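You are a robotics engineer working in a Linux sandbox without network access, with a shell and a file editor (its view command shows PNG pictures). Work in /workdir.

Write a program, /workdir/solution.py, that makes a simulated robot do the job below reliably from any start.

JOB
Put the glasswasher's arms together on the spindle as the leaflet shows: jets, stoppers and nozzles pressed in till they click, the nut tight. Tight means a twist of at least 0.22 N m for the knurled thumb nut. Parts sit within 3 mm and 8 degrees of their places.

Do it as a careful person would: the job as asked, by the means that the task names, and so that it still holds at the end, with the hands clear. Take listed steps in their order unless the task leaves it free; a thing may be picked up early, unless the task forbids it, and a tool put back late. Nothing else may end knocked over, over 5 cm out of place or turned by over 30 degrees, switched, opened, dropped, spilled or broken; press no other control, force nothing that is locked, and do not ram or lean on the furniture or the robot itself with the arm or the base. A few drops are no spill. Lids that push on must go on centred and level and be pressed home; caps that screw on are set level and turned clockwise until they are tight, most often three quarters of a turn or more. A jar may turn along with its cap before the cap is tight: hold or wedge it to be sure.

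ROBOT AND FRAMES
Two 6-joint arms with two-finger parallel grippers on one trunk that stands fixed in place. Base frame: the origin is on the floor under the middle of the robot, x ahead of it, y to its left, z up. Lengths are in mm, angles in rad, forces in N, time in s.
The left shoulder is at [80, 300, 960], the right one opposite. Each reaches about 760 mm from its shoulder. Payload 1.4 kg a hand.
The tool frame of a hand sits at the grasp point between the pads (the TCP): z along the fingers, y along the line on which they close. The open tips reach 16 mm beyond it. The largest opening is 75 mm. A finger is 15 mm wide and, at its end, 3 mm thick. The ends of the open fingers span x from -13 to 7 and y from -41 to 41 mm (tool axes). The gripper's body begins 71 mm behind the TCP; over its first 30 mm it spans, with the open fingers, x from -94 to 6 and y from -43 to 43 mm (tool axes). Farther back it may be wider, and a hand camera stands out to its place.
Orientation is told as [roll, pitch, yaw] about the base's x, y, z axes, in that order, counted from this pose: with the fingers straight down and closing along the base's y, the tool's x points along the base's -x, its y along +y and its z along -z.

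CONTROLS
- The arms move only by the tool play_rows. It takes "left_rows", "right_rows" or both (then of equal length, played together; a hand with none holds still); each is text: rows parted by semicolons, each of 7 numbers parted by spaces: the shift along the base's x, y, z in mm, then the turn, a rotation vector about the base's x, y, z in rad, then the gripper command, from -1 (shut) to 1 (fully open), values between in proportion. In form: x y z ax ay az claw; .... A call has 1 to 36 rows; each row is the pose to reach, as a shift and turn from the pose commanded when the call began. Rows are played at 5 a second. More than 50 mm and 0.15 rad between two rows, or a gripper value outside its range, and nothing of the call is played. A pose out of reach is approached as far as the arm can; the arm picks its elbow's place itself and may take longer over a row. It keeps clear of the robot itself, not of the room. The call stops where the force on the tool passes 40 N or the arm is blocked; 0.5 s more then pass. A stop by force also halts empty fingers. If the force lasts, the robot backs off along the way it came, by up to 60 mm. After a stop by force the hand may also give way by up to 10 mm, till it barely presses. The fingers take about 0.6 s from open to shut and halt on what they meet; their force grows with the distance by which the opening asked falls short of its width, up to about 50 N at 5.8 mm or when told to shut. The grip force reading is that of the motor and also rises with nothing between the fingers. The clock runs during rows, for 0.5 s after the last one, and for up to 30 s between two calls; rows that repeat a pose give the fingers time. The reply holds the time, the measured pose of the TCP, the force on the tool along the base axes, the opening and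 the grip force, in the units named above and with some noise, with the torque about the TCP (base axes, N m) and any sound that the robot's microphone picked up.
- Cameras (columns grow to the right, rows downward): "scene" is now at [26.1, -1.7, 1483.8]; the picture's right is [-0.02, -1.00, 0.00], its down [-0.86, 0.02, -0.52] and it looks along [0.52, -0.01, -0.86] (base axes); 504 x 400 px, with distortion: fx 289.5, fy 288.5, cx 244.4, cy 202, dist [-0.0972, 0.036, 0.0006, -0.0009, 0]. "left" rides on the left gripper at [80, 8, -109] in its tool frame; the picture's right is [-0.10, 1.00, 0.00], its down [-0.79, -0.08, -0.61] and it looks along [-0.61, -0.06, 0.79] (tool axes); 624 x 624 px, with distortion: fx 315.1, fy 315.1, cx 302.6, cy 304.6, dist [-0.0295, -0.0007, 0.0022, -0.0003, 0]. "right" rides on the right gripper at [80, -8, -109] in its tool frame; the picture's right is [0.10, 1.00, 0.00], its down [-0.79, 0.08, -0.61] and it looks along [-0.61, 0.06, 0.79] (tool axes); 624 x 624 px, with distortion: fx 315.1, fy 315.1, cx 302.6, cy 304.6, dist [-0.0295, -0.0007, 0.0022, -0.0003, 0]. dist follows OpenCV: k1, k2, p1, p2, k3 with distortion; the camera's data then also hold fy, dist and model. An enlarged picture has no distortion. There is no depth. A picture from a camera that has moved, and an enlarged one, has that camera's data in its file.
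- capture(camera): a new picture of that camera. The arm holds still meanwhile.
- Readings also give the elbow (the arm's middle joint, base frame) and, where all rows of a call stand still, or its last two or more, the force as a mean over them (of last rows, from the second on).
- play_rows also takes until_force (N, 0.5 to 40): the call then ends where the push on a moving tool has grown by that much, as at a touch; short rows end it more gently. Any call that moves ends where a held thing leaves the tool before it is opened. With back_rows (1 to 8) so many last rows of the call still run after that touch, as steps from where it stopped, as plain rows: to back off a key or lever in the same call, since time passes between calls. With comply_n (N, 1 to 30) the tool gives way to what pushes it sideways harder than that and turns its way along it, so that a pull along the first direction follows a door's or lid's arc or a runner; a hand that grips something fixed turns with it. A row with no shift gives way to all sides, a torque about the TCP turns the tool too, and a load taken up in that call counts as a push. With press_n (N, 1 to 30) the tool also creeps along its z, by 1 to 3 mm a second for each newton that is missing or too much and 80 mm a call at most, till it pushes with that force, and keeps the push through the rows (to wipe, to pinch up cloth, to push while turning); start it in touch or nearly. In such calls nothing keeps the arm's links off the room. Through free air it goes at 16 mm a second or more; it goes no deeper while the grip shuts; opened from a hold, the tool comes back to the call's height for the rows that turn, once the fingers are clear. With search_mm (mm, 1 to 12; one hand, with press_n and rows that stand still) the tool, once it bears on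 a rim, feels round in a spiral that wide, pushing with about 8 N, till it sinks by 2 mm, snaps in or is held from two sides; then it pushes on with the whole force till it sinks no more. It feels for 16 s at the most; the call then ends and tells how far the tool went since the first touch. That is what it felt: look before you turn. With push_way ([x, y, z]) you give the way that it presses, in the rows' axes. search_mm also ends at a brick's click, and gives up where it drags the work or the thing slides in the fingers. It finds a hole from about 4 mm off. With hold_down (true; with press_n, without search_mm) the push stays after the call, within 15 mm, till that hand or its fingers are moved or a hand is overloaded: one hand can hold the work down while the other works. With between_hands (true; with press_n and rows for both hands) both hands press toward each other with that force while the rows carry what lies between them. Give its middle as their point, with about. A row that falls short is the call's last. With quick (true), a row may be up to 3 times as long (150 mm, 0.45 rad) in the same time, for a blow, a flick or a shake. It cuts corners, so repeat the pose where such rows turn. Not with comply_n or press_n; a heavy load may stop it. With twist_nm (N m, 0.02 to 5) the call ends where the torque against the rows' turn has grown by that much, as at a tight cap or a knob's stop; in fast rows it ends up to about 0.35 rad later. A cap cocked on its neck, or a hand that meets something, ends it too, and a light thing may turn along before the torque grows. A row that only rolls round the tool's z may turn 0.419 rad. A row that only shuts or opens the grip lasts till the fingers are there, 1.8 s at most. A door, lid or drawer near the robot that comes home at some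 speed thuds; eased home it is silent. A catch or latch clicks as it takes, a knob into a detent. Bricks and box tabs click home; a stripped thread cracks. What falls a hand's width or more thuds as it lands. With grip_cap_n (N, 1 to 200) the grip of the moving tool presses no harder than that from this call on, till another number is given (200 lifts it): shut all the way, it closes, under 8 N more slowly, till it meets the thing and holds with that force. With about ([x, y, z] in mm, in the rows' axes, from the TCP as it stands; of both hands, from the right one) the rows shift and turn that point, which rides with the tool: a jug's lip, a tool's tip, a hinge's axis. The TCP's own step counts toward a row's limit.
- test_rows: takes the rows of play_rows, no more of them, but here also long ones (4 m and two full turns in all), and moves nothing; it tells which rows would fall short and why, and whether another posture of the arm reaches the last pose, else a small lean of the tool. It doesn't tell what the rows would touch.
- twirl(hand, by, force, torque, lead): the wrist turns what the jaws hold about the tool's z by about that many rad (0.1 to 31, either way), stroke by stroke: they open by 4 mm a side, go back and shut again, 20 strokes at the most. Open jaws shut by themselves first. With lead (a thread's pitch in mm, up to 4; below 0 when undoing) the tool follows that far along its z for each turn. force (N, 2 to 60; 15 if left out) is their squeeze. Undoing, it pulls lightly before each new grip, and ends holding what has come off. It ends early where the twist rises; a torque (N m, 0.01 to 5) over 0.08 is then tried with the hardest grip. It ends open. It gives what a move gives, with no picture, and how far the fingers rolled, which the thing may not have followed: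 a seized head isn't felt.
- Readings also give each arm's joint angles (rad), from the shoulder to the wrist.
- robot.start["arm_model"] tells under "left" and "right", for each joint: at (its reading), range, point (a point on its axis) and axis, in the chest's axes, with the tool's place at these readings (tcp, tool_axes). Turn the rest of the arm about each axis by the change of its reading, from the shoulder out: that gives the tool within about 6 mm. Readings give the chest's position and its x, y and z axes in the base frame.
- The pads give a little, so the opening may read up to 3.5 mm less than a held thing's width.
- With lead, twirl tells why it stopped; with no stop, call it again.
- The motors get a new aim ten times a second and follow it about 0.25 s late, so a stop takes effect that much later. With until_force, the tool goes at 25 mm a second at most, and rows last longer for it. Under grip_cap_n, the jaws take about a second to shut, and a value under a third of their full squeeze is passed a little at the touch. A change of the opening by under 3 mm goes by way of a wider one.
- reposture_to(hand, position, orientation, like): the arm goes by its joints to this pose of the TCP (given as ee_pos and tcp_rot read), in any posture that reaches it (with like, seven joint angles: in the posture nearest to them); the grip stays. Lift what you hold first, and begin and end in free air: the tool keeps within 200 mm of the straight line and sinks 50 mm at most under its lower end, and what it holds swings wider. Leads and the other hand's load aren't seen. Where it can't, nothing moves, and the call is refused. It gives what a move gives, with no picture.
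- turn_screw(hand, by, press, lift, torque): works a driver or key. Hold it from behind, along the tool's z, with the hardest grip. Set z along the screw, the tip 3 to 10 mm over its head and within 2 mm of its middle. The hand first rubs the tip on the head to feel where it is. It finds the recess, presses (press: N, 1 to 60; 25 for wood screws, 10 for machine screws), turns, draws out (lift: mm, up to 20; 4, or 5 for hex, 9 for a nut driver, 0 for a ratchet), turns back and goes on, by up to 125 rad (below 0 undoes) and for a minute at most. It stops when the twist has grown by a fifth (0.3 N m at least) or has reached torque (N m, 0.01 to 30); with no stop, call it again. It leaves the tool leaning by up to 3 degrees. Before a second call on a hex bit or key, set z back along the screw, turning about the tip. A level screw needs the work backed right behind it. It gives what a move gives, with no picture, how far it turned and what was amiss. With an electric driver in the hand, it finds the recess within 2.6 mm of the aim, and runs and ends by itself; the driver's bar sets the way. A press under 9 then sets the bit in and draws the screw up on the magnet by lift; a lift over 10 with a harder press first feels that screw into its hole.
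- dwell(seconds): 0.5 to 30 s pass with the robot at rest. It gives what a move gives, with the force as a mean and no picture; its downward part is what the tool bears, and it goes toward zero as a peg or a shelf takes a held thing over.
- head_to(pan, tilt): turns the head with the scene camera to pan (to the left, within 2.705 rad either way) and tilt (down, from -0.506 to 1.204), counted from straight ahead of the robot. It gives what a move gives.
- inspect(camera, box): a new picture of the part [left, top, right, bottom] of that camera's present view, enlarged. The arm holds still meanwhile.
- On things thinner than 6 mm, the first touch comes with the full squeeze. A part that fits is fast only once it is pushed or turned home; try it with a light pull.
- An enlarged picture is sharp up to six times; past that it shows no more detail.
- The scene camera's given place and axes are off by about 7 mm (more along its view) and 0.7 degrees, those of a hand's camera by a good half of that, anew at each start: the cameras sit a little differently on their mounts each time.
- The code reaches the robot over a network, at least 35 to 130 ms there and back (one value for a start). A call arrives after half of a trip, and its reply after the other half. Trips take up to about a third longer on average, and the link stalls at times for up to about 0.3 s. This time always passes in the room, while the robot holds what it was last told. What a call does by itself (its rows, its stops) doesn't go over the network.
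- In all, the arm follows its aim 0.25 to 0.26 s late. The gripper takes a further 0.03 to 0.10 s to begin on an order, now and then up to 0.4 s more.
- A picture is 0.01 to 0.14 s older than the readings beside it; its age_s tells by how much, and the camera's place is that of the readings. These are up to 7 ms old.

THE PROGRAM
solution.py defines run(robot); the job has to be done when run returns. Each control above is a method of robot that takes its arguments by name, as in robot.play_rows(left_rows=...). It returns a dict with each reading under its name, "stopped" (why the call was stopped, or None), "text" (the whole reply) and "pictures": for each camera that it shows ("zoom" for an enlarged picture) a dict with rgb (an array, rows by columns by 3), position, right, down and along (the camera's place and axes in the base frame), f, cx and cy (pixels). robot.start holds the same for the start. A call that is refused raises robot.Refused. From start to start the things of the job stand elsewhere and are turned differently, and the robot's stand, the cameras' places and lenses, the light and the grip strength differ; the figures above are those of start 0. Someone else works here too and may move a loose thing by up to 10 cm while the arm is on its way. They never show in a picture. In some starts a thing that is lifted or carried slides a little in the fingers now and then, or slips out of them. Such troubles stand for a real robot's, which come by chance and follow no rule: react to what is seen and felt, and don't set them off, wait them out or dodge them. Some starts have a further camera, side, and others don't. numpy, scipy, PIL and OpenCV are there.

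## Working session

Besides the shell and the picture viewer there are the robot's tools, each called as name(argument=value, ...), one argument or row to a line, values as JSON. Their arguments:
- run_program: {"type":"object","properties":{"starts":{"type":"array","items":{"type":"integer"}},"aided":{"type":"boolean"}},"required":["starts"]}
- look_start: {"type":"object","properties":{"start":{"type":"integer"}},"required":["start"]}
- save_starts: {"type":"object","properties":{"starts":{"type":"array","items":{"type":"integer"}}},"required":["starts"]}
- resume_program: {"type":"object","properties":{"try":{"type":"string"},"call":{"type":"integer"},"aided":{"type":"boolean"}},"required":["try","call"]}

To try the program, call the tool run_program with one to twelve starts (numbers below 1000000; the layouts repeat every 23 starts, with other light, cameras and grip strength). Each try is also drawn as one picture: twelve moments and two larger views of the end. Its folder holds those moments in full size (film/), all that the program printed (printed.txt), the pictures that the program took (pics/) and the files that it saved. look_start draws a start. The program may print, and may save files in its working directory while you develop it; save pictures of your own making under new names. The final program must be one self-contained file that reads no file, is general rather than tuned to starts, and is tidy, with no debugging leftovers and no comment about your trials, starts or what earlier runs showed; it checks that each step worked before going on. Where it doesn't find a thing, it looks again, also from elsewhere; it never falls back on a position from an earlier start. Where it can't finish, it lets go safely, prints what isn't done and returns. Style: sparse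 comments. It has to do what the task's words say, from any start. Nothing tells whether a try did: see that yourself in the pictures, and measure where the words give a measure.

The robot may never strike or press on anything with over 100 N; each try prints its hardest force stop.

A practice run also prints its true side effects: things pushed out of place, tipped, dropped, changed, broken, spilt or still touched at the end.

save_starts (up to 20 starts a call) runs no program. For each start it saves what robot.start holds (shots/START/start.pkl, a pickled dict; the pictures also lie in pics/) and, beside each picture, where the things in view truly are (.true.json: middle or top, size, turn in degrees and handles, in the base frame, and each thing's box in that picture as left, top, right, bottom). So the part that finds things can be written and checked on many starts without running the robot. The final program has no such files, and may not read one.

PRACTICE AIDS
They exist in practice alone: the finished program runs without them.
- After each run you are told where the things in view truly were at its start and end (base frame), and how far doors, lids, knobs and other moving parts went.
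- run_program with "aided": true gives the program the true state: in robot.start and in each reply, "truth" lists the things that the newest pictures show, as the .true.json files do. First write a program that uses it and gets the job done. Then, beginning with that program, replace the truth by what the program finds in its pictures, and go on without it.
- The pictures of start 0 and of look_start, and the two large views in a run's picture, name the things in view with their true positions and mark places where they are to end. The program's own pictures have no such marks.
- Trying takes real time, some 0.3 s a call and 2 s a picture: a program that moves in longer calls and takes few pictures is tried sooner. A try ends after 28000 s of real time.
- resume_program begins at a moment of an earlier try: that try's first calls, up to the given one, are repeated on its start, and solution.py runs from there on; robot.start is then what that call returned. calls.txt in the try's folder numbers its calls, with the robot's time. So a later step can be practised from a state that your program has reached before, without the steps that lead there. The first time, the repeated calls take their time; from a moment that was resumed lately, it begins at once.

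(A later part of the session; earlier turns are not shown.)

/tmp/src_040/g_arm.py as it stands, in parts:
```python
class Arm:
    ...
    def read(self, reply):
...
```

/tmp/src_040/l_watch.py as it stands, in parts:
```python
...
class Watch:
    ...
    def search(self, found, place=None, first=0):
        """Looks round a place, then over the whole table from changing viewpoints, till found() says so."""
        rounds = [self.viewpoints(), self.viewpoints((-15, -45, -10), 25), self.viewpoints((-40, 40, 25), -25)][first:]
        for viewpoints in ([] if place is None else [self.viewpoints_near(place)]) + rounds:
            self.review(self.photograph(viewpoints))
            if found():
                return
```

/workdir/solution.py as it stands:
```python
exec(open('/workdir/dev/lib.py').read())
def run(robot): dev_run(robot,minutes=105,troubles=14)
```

View /tmp/m.png

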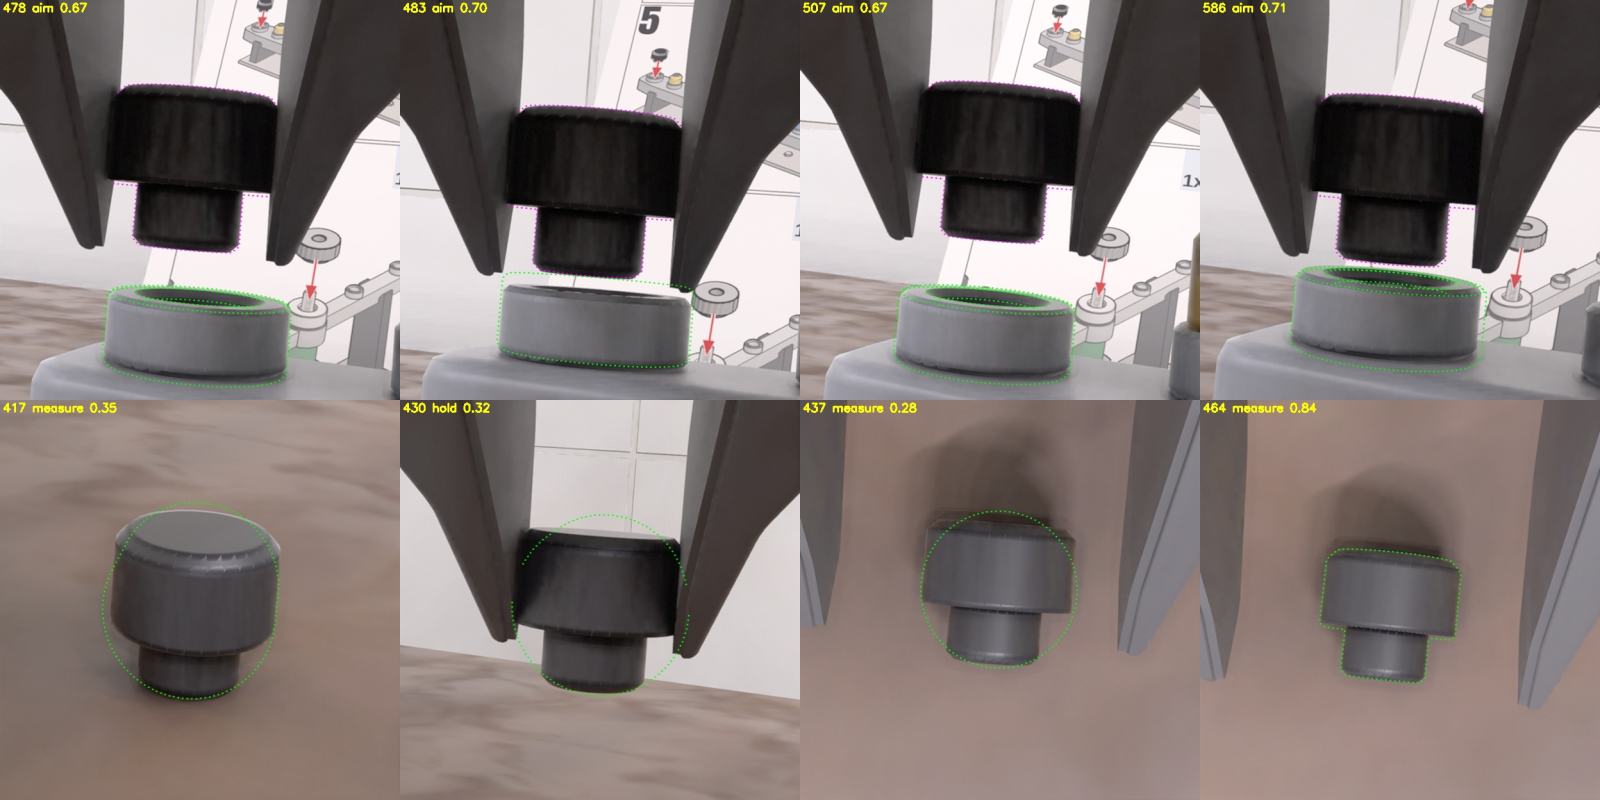

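```bash
cd /workdir && cat src/i_finding.py; sed -n 1,211p src/e_edges.py
```

```text
class Overhead:
    """What several pictures agree on, seen from above."""

    CELL = 2.5

    def __init__(self, pictures, low=(230, -800), high=(880, 720)):
        self.pictures = pictures
        self.xs, self.ys = (np.arange(a, b, self.CELL) for a, b in zip(low, high))
        self.grid = np.stack(np.broadcast_arrays(self.xs[:, None], self.ys, TABLE), -1)

    def colours(self, heights, names, hiding=()):
        """For each colour, how much the places at these heights show of it."""
        points = self.grid.copy()
        points[..., 2] = heights
        total, weights = np.zeros((len(names),) + points.shape[:2]), np.full(points.shape[:2], 1e-4)
        for picture in self.pictures:
            pixels = picture.project(points)
            rays = picture.eye - points
            seen = picture.shows(pixels) & (picture.local(points)[..., 2] > 40)
            seen &= sample(covered(picture, hiding, 3), pixels) == 0
            weight = rays[seen][:, 2] / norm(rays[seen]) ** 2
            rgb = sample(picture.rgb, pixels)[seen]
            weights[seen] += weight
            for layer, name in zip(total, names):
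                layer[seen] += weight * likeness(rgb, name, picture.white)
        return dict(zip(names, (total / weights).astype(np.float32)))

    def stencil(self, kind, yaw):
        """Positive on a thing's footprint and negative in a band round it."""
        half = int((kind.radius + 20) / self.CELL)
        inside = np.zeros((2 * half + 1,) * 2, np.uint8)
        solids = [box((0, 45), kind.half[1] * vec(-1, 1), (0, 1), None)] if kind is LEAFLET else kind.solids[:2]
        for solid in solids:
            corners = apply(level((0, 0, 0), yaw), solid.points)[:, 1::-1] / self.CELL + half
            cv2.fillConvexPoly(inside, cv2.convexHull((corners * 8).round().astype(np.int32)), 1, shift=3)
        distance = cv2.distanceTransform(1 - inside, cv2.DIST_L2, 3) * self.CELL
        band = (distance > 4) & (distance < 15)
        if kind is LEAFLET:
            band[half + 12:] = False
        return (inside / inside.sum() - band / band.sum()).astype(np.float32)

    def places(self, kind, layer, count):
        """The likeliest places of a kind of thing, best first, as level poses."""
        span = {STAND: 90, RACK: 90, LEAFLET: 24}.get(kind, 0 if kind.round else 90)
        yaws = np.arange(-span, span + 1, 3) * DEG
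        best, best_yaw = np.full(layer.shape, -1., np.float32), np.zeros(layer.shape)
        for yaw in yaws:
            score = cv2.filter2D(layer, -1, self.stencil(kind, yaw), borderType=cv2.BORDER_CONSTANT)
            best_yaw[score > best] = yaw
            best = np.maximum(best, score)
        if kind.round:
            best[np.hypot(self.grid[..., 0] - 60, np.abs(self.grid[..., 1]) - 300) > 745] = -1
        peaks = np.argwhere((best == ndimage.maximum_filter(best, 7 if kind.round else 15)) & (best > .12))
        peaks = sorted(map(tuple, peaks), key=lambda cell: -best[cell])[:count]
        return [(level(self.grid[cell], best_yaw[cell]), best[cell]) for cell in peaks]


def slack(kind, pose, shift, height=.7):
    """How far a thing may lie from this pose of rest: shift, then turn."""
    if not kind.round:
        return vec(shift, shift, height, height / 200, height / 200, .05)
    if abs(pose[2, 2]) < .7:
        return vec(shift, shift, height, .06, .06, .3)
    tilt = .1 if pose[2, 3] > TABLE + 9 and pose[2, 2] > 0 else .01
    return vec(shift, shift, height + 10 * tilt, tilt, tilt, .001)


def rests(kind, place, scene):
    """The poses in which a round part may rest near a place, the usual ones first."""
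    under = scene.ground(place[None])[0]
    grounds = sorted(set(scene.ground(place + circle(9, 0))) | {under}, key=lambda ground: abs(ground - under))
    feet = [np.r_[place[:2], ground] for ground in grounds]
    poses = [level(foot - kind.stem * UP) for foot in feet if kind.stem and foot[2] > TABLE + 10]
    poses += [level(foot) for foot in feet]
    if kind.stem or kind is NUT:
        poses.append(flipped(kind, level(feet[0])))
    if kind is not BUSH:
        poses += [resting(kind, feet[0], yaw, np.pi / 2) for yaw in np.arange(0, 180 if kind is SLEEVE else 360, 36) * DEG]
    return poses


def tumbles(kind, place, scene):
    """The poses in which an arm may lie along a level pose: any side up, on the table or propped on other things."""
    foot, yaw = np.r_[apply(place, kind.centre)[:2], TABLE], yaw_of(place)
    poses = [resting(kind, foot, yaw, roll=roll * DEG) for roll in (0, 180, 90, -90)]

    def propped(pitch):
        pose = resting(kind, foot, yaw, pitch)
        points = apply(pose, np.linspace((-kind.half[0], 0, 8), (kind.half[0], 0, 8), 60))
        lift = next((lift for lift in range(0, 110, 4) if scene.clearance(points + lift * UP, table=False) > 6), 110)
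        return pose[2, 3] + lift, pitch, lift

    _, pitch, lift = min(map(propped, np.arange(-30, 31, 3) * DEG))
    if pitch or lift:
        poses += [resting(kind, foot + lift * UP, yaw, pitch, roll * DEG) for roll in (0, 180, 90, -90)]
    return poses


def filling(views, kind, pose):
    """Share of the thing's silhouettes that has its colour."""
    points = apply(pose, kind.centre + .7 * (kind.skin[kind.skin[:, 2] > kind.waist[0]] - kind.centre))
    if kind is NUT:
        points = apply(pose, circle(12, kind.height))
    shares = []
    for picture, hiding in views:
        pixels = picture.project(points)
        keep = picture.shows(pixels) & in_sight(picture, points, hiding)
        if keep.any():
            shares.append(likeness(sample(picture.rgb, pixels[keep][None]), kind.colour, picture.white).mean())
    return np.mean(shares) if shares else 0.


def identify_long(kind, place, scene, pictures, height):
    views = scene.views(pictures, apply(place, kind.centre), kind.radius * .7, 8)
    best = fit_pose(views, kind.solids, place, slack(kind, place, 8, height), (9, 6, 4, 2, 1.5))[:2]
    if kind in PARTS and best[1] < .56 and height < 3:
        spread = vec(8, 8, 8, 0, 0, 0) * np.eye(6)
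        spread[3:, 3:] = level((0, 0, 0), yaw_of(place))[:3, :3] * vec(.25, .06, .06)
        for start in tumbles(kind, place, scene):
            pose, share, _ = fit_pose(views, kind.solids, start, spread @ spread.T, (12, 8, 5, 3, 2, 1.5), kind.centre)
            note("  tumble", Thing(kind, start), "->", Thing(kind, pose), share)  #dev
            if share > best[1] + .02:
                best = pose, share
    return best


def identify(kind, place, scene, pictures, height=.7):
    """The pose of rest near a place that best fits the pictures, and how well it does."""
    if not kind.round:
        return identify_long(kind, place, scene, pictures, height)
    middle = apply(place, kind.centre)
    views = scene.views(pictures, np.r_[middle[:2], scene.ground(middle[None])[0] + kind.height / 2], kind.radius + 3)
    best, best_share = place, 0.
    for start in rests(kind, middle, scene):
        if best_share > .8 and abs(start[2, 2]) < .7 <= abs(best[2, 2]):
            break
        spread = slack(kind, start, 4, height)
        pose, share, _ = fit_pose(views, kind.solids, start, spread, (5, 3, 1.5), kind.centre)
        share -= .01 * ((apply(pose, kind.centre) - apply(start, kind.centre))[2] / spread[2]) ** 2
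        share -= .04 * (start[2, 2] < .7)
        if share > best_share and filling(views, kind, pose) > .4:
            best, best_share = pose, share
        elif best_share == 0 and abs(start[2, 2]) < .7 and filling(views, kind, pose) < .2:
            break
    return best, best_share


def find_things(scene, overhead, kinds, height=.7):
    """Adds to the scene what it lacks of these kinds, as far as the pictures show it."""
    def add(kind, layer):
        missing = kind.count - len(scene.of(kind))
        found = []
        for place, score in overhead.places(kind, layer, missing + 2 + 2 * kind.round):
            if kind is LEAFLET:
                place = place @ LEAFLET_LEAN
            elif any(thing.distance(place[None, :3, 3] + {RACK: 24, STAND: 14}.get(thing.kind, 10) * UP)[0] < 2
                     for thing in scene.things if kind.round or thing.kind is not STAND):
                continue
            pose, share = identify(kind, place, scene, overhead.pictures, height)
            found.append((share + score / 2, share, Thing(kind, pose)))
            if sum(share > .5 for _, share, _ in found) >= missing:
                break
        for _, share, thing in sorted(found, key=lambda entry: -entry[0]):
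            apart = all(norm(thing.middle - other.middle) > 12 for other in scene.things)
            if share > (.42 if kind.colour in ("grey", "white", "black") else .25) and apart and len(scene.of(kind)) < kind.count:
                thing.share = share  #dev
                scene.things.append(thing)

    def hiding(supports):
        return [(thing.kind.solids if supports or thing.kind not in (STAND, RACK) else thing.kind.solids[2:], thing.pose)
                for thing in scene.things]

    lacking = [kind for kind in kinds if len(scene.of(kind)) < kind.count]
    for kind in lacking:
        if not kind.round:
            for top in {STAND: [5], RACK: [20], LEAFLET: [5]}.get(kind, [16, 40, 70] if height < 3 else [16]):
                if not scene.of(kind):
                    add(kind, overhead.colours(TABLE + top, [kind.colour], hiding(top < 30))[kind.colour])
    for kind in lacking:
        if kind.round:
            heights = scene.ground(overhead.grid) + (17 if kind is NUT else 11)
            add(kind, overhead.colours(heights, [kind.colour], hiding(kind in (NUT, BUSH)))[kind.colour])


def levelling(scene):
    """The change of frame that sets the things' feet on a level table."""
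    feet = np.array([thing.pose[:3, 3] for thing in scene.things
                     if thing.upright and thing.kind not in (LEAFLET, PLATFORM)])
    ground = np.array([TABLE if not thing.kind.round else scene.ground(thing.pose[None, :3, 3])[0]
                       for thing in scene.things if thing.upright and thing.kind not in (LEAFLET, PLATFORM)])
    centre = feet.mean(0)
    basis, off = np.c_[np.ones(len(feet)), (feet - centre)[:, :2]], feet[:, 2] - ground
    plane = vec(np.median(off), 0, 0)
    for tolerance in (4, 2, 1, 1):
        weights = 4 * (ground < TABLE + 10) / (1 + ((basis @ plane - off) / tolerance) ** 2) ** 2
        plane = np.linalg.solve(basis.T * weights @ basis + np.diag([1e-3, 4e4, 4e4]), basis.T @ (weights * off))
    rotation = tip_onto(unit(vec(-plane[1], -plane[2], 1)), UP)
    return frame(rotation, centre - rotation @ centre - plane[0] * UP)


def smooth_step(values, low, high):
    return np.clip((values - low) / (high - low), 0, 1)


def likeness(rgb, colour, white):
    """How much each pixel looks like the named colour, from 0 to 1."""
    r, g, b = np.moveaxis((rgb + np.float32(6)) / white, -1, 0)
    top, low = np.maximum(np.maximum(r, g), b), np.minimum(np.minimum(r, g), b)
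    if colour == "blue":
        return smooth_step(b / r, 1.25, 1.7)
    if colour == "red":
        return smooth_step(r / np.maximum(g, b), 1.75, 2.3) * smooth_step(g / b, 1.7, 1.35)
    if colour == "yellow":
        return smooth_step(g / b, 1.45, 1.95) * smooth_step(r / g, 1.95, 1.6)
    if colour == "green":
        return smooth_step(g / np.maximum(r, b), 1.08, 1.3)
    if colour == "black":
        return smooth_step(r / b, 1.26, 1.1) * smooth_step(top / low, 1.5, 1.3) * smooth_step(top, 1.75, 1.3)
    if colour == "white":
        return smooth_step(top / low, 1.3, 1.15) * smooth_step(low, 1.5, 2.1)
    return smooth_step(r / g, 1.19, 1.1) * smooth_step(top / low, 1.55, 1.35) * smooth_step(low, .8, 1.15)


def resample(picture, corners, spacing):
    """Samples along a closed polygon, evenly spaced in the picture: points in space and their directions.

    The corners are given in the camera's axes, and so are the results.
    """
    pixels = corners[:, :2] / corners[:, 2:] * picture.f
    lengths = norm(np.roll(pixels, -1, 0) - pixels) + 1e-6
    ends = np.cumsum(lengths)
    count = int(np.clip(ends[-1] / spacing, 12, 1500))
    along = (np.arange(count) + .5) * ends[-1] / count
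    index = np.searchsorted(ends, along)
    first, last = corners[index], np.roll(corners, -1, 0)[index]
    left = (ends[index] - along) / lengths[index]
    share = (1 - left) * first[:, 2] / ((1 - left) * first[:, 2] + left * last[:, 2])
    return first + (last - first) * share[:, None], unit(last - first)


def in_front(points, depth=25.):
    """Corners of the part of a convex solid that lies beyond a depth."""
    ahead, behind = points[points[:, 2] >= depth], points[points[:, 2] < depth, None]
    cuts = behind + (ahead - behind) * (depth - behind[..., 2:]) / (ahead[:, 2:] - behind[..., 2:])
    return np.vstack([ahead, cuts.reshape(-1, 3)])


def outline(picture, solids, pose, hidden_by=(), spacing=5.):
    """The edges that a thing shows: points and directions in its own frame, and their colours."""
    camera = inverse(pose) @ picture.pose
    eye, back, found = camera[:3, 3], inverse(camera), []
    for solid in solids:
        local = in_front(apply(back, solid.points))
        if len(local) < 4 or solid.colour is None:
            continue
        hull = cv2.convexHull((local[:, :2] / local[:, 2:] * picture.f).astype(np.float32), returnPoints=False).ravel()
        curves = [(local[hull], solid.colour)]
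        for r, z, x, y in solid.rims + solid.fine_rims * (picture.f > 600):
            ring = apply(back, circle(r, z, x, y))
            if eye[2] - z > max(5, .08 * norm(ring[0])) and ring[:, 2].min() > 25:
                curves.append((ring, ""))
        for number, (corners, colour) in enumerate(curves):
            points, ways = resample(picture, corners, spacing)
            points, ways = apply(camera, points), ways @ camera[:3, :3].T
            pixels = picture.project(apply(pose, points))
            keep = picture.shows(pixels, 6)
            if picture.blocked is not None:
                keep &= sample(picture.blocked, pixels[None])[0] == 0
            if number == 1 and picture.f > 600:  # the near side of a bore lies behind its lip
                rays = unit(eye - points)
                keep &= (rays * unit((points - solid.centre) * [1, 1, 0])).sum(1) < rays[:, 2]
            found.append((points[keep], ways[keep], np.full(keep.sum(), colour, object), np.full(keep.sum(), solid)))
    if not found:
        return np.zeros((0, 3)), np.zeros((0, 3)), np.zeros(0, object)
    points, ways, colours, owners = map(np.concatenate, zip(*found))
    keep = in_sight(picture, apply(pose, points), hidden_by)
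    for solid in solids:
        keep &= (owners == solid) | (solid.crossing(eye, points) > np.where(colours == solid.colour, 1e9, 1.002))
    return points[keep], ways[keep], colours[keep]


def in_sight(picture, points, hidden_by):
    keep = np.ones(len(points), bool)
    for solids, pose in hidden_by:
        back = inverse(pose)
        eye, local = apply(back, picture.eye), apply(back, points)
        for solid in solids:
            keep &= solid.crossing(eye, local) > 1
    return keep


def find_edges(picture, points, ways, colours, reach):
    """Looks across each edge for the likeliest step: its pixel, the normal and its strength."""
    pixels = picture.project(points)
    along = unit(picture.project(points + .2 * ways) - pixels)
    normals = np.c_[along[:, 1], -along[:, 0]]
    step = max(.5, reach / 20)
    sheen = int(.7 * picture.f / picture.local(points)[:, 2].mean() / step)  # a glossy thing pales toward its outline
    offsets = np.arange(-reach - (8 + sheen) * step, reach + 8.1 * step, step)
    lines = pixels[:, None] + offsets[:, None] * normals[:, None]
    profile = np.mean([sample(picture.rgb, lines + k * along[:, None]) for k in (-1.5, 0, 1.5)], 0, np.float32)
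    slope = ndimage.gaussian_filter1d(profile, max(.8 / step, 1.), axis=1, order=1)
    strength = norm(slope) / step
    weight = np.sqrt(strength / (profile.mean(-1) + 30))
    for colour in set(colours) - {""}:
        rows = colours == colour
        inside = ndimage.uniform_filter1d(likeness(profile[rows], colour, picture.white), 3, axis=1)
        contrast = [np.roll(inside, within, 1) - np.roll(inside, -4, 1) for within in (4, 4 + sheen)]
        weight[rows] *= .15 + np.maximum(np.maximum(contrast[0], .8 * contrast[1]), 0)
    if picture.blocked is not None:
        weight *= sample(picture.blocked, lines) == 0
    peak = (strength >= np.roll(strength, 1, 1)) & (strength > np.roll(strength, -1, 1)) & (np.abs(offsets) <= reach)
    score = weight * peak * np.exp(-.5 * (offsets / reach) ** 2)
    best = np.clip(score.argmax(1), 1, len(offsets) - 2)
    rows = np.arange(len(best))
    a, b, c = (strength[rows, best + k] for k in (-1, 0, 1))
    shift = offsets[best] + step * np.clip(.5 * (a - c) / np.minimum(a - 2 * b + c, -1e-6), -.5, .5)
    return pixels + shift[:, None] * normals, normals, smooth_step(score[rows, best], .03, .16)


def fit_pose(views, solids, pose, spread, reaches, pivot=(0, 0, 0), prior=None):
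    """Fits a thing's pose to its edges in several pictures.

    views holds (picture, what hides it) pairs, spread the prior's deviations (shift of the pivot, then
    turn), and reaches the search widths in mm. Returns the pose, the share of its edges that are seen
    where they belong, and the covariance.
    """
    prior = pose if prior is None else prior
    spread = np.asarray(spread, float)
    stiffness = np.linalg.inv(spread) if spread.ndim == 2 else np.diag(spread ** -2.)
    hinge = frame(position=pivot)
    share, hessian = 0., stiffness
    for reach in reaches:
        edges = []
        for picture, hidden_by in views:
            scale = picture.f / max(picture.local(apply(pose, pivot))[2], 60)
            points, ways, colours = outline(picture, solids, pose, hidden_by)
            if len(points) > 5:
                width = max(reach * scale, 2.)
                found = find_edges(picture, apply(pose, points), ways @ pose[:3, :3].T, colours, width)
                edges.append((picture, points, width, max(1., .3 * scale), *found))
        if not edges:
            return pose, 0., np.linalg.inv(stiffness)
        for softness in (.6, .35, .25, .2):
            centre = apply(pose, pivot)
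            hessian, gradient = stiffness.copy(), stiffness @ gap(pose @ hinge, prior @ hinge)
            good = total = 0
            for picture, points, width, near, pixels, normals, strength in edges:
                world = apply(pose, points)
                local = picture.local(world)
                miss = ((picture.project(world) - pixels) * normals).sum(1)
                slope = np.c_[normals, -(normals * local[:, :2]).sum(1) / local[:, 2]] * (picture.f / local[:, 2:])
                slope = slope @ picture.pose[:3, :3].T
                jacobian = np.c_[slope, np.cross(world - centre, slope)]
                weight = strength / (1 + (miss / max(softness * width, .6 * near)) ** 2) ** 2
                weight /= (.5 * near) ** 2 * (4 + len(points) / 25)
                hessian += jacobian.T * weight @ jacobian
                gradient += jacobian.T @ (weight * miss)
                good, total = good + strength @ np.exp(-.8 * (miss / near) ** 2), total + len(points)
            step = -np.linalg.solve(hessian, gradient)
            pose = moved(pose @ hinge, step[:3], step[3:]) @ inverse(hinge)
            share = good / total
    return pose, share, np.linalg.inv(hessian)


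def likely_poses(view, solids, pose, spread, pivot, count=4):
    """The distinct few poses round this one whose edges best meet the picture's, sought from coarse to fine."""
    picture, centre, hinge = view[0], apply(pose, pivot), frame(position=pivot)
    points, ways, _ = outline(picture, solids, pose, view[1], 11.)
    if len(points) < 10:
        return []
    points, scale = apply(pose, points), picture.f / picture.local(centre)[2]
    x, y = unit(picture.project(points + .2 * ways @ pose[:3, :3].T) - picture.project(points)).T[..., None]
    image, random, seeds = np.log(picture.rgb + np.float32(30)), np.random.default_rng(0), np.zeros((1, 6))
    for blur, scatter, kept in ((1.2, 1., 16), (.7, .25, 12), (.4, .1, count)):
        blur = max(blur * scale, 2)
        slopes = [cv2.Sobel(cv2.GaussianBlur(image, (0, 0), blur), -1, *order, scale=blur / 4) for order in ((1, 0), (0, 1))]
        sizes = np.resize(seeds, (1200, 6)) + scatter * random.normal(size=(1200, 6))
        offsets = sizes @ spread.T
        turns = Rotation.from_rotvec(offsets[:, 3:]).as_matrix()
        pixels = picture.project((points - centre) @ turns.swapaxes(1, 2) + centre + offsets[:, None, :3])
        right, down = (sample(slope, pixels) for slope in slopes)
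        steps = np.maximum(norm(right * y - down * x) - 2 * norm(right * x + down * y), 0) * picture.shows(pixels)
        scores = (steps / (steps + .1)).mean(1) * (1 - .01 * (sizes ** 2).sum(1))
        seeds = np.zeros((kept, 6))
        for seed in seeds:
            seed[:] = sizes[scores.argmax()]
            scores[norm(pixels - pixels[scores.argmax()]).mean(1) < max(2 * blur, 1.5 * scale)] = -1
    return [moved(pose @ hinge, *np.split(spread @ seed, 2)) @ inverse(hinge) for seed in seeds]


def close_fit(view, solids, pose, spread, pivot, depth=1.5):
    """Fits a pose in a close-up: from the expected one and, unless that fits well, from others round it.

    The apparent size tells the distance only to within depth, so the expected pose has its say in that.
    """
    spread = np.diag(spread) if np.ndim(spread) == 1 else spread
    ray, covariance = unit(apply(pose, pivot) - view[0].eye), spread @ spread.T
    weights = np.linalg.solve(covariance[:3, :3], ray)
    covariance[:3, :3] += 2 * depth ** 2 * np.outer(ray, ray)
    best, share, _ = fit_pose([view], solids, pose, covariance, (1.2, .8, .6), pivot)
    for start in likely_poses(view, solids, pose, 1.3 * spread, pivot) if share < .82 else ():
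        found = fit_pose([view], solids, start, covariance, (2.2, 1.3, .8, .6), pivot, pose)
        if found[1] > share + .03:
            best, share, _ = found
        if share > .7:
            break
    shift = apply(best, pivot) - apply(pose, pivot)
    return moved(best, -ray * (shift @ weights) / (ray @ weights + depth ** -2)), share
```

```bash
cd /workdir && python3 - <<'EOF'
import re,glob
for f in sorted(glob.glob('runs/040_start*/log.txt')):
    L=open(f,errors='ignore').read().split('\n'); out=[]; plan=''
    for l in L:
        if 'strokes' in l: plan=l.split('strokes')[1]
        if m:=re.search(r'  stroke (\S+) T \[(.*?)\]',l): out.append('%.2f'%float(m[2].split()[2]))
        if m:=re.search(r'stroke done (\S+) height (\S+) turns (\S+)',l): out.append('|'); last=m.groups()
    print(f[10:17],plan,last,' '.join(out[-16:]))
EOF
grep -ah "truth nozzle" runs/040_start*/log.txt | grep "believed None" | sed -E 's/.*truth nozzle \S+ \[[^,]*, [^,]*, ([0-9.]+)\].*/\1/' | sort | uniq -c
```

```text
tart10/  left 42.00 25.00 -90.00 -30.00 ('80.50', '1.42', '5.97') 0.07 0.06 0.09 0.09 0.04 0.09 0.13 | 0.04 0.11 0.10 0.10 0.20 0.32 0.73 |
tart12/  right 42.00 90.00 -25.00 30.00 ('92.00', '1.06', '6.01') 0.10 0.08 0.09 0.09 0.09 0.07 | 0.10 0.09 0.07 0.07 0.08 0.15 0.36 0.74 |
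tart13/  right 42.00 95.00 -40.00 25.00 ('101.25', '1.86', '5.91') 0.09 0.06 0.08 0.05 0.08 | 0.09 0.05 0.09 0.06 0.07 0.09 0.13 0.24 0.52 |
tart14/  right 42.00 95.00 -40.00 25.00 ('123.75', '0.71', '5.97') 0.09 0.06 0.05 | 0.09 0.08 0.07 0.05 0.08 0.10 0.10 0.16 0.25 0.39 0.65 |
tart15/  left 42.00 40.00 -90.00 -25.00 ('70.91', '0.79', '5.97') 0.10 0.08 0.09 0.06 0.08 0.06 0.09 0.06 | 0.04 0.06 0.13 0.19 0.38 0.71 |
tart16/  right 36.00 100.00 -50.00 25.00 ('34.62', '1.39', '5.93') 0.08 0.05 0.11 0.10 0.09 0.07 0.09 0.07 0.07 0.10 0.09 | 0.14 0.33 0.66 |
tart18/  right 42.00 95.00 -40.00 25.00 ('123.75', '1.51', '5.97') 0.07 0.07 0.07 | 0.04 0.10 0.07 0.12 0.07 0.08 0.10 0.14 0.13 0.40 0.67 |
tart19/  right 42.00 95.00 -40.00 30.00 ('101.25', '0.90', '5.91') 0.10 0.06 0.09 0.07 0.04 | 0.06 0.07 0.10 0.05 0.06 0.09 0.13 0.24 0.66 |
tart3/l  right 42.00 65.00 -5.00 30.00 ('70.00', '1.60', '6.03') 0.07 | 0.10 0.06 0.10 0.04 0.07 0.06 | 0.08 0.10 0.11 0.24 0.46 0.83 |
tart6/l  right 36.00 95.00 -40.00 25.00 ('112.50', '1.93', '5.94') 0.08 0.05 0.05 0.08 | 0.08 0.07 0.08 0.11 0.08 0.06 0.08 0.16 0.26 0.63 |
tart7/l  right 42.00 85.00 -25.00 30.00 ('66.00', '1.00', '5.99') 0.08 0.07 0.08 0.06 0.09 0.07 0.06 0.08 | 0.08 0.06 0.07 0.12 0.23 0.55 |
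tart8/l  left 42.00 30.00 -85.00 -25.00 ('80.50', '1.88', '5.97') 0.04 0.10 0.06 0.08 0.08 0.05 0.08 | 0.08 0.08 0.07 0.05 0.11 0.23 0.51 |
      3 751.0
     36 851.0
      9 852.0
      1 854.0
```

```bash
cd /workdir; ls -la; wc -l src/*; cat build.sh
```

```text
total 48
drwxr-xr-x  8 agent agent 4096 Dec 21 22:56 .
drwxr-xr-x 22 root  root  4096 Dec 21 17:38 ..
-rwxr-xr-x  1 agent agent  131 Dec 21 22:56 build.sh
drwxr-xr-x  3 agent agent 4096 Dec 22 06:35 dev
drwxr-xr-x  2 agent agent 4096 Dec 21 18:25 pics
drwxr-xr-x 83 agent agent 4096 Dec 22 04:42 runs
drwxr-xr-x 22 agent agent 4096 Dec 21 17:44 shots
-rw-r--r--  1 agent agent   96 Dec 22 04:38 solution.py
drwxr-xr-x  2 agent agent 4096 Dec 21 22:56 src
drwxr-xr-x  3 agent agent 4096 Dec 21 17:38 start0
   181 src/a_geometry.py
   136 src/b_kinematics.py
    76 src/c_shapes.py
   108 src/d_models.py
   211 src/e_edges.py
   170 src/f_calibration.py
   209 src/g_arm.py
    88 src/h_scene.py
   200 src/i_finding.py
   158 src/j_hand.py
   400 src/k_plans.py
   133 src/l_watch.py
   258 src/m_handling.py
   464 src/n_job.py
  2792 total
#!/bin/bash
# builds the final single file; output path as $1
cat /workdir/src/*.py | grep -v '#dev$' > ${1:-/workdir/solution.py}
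```

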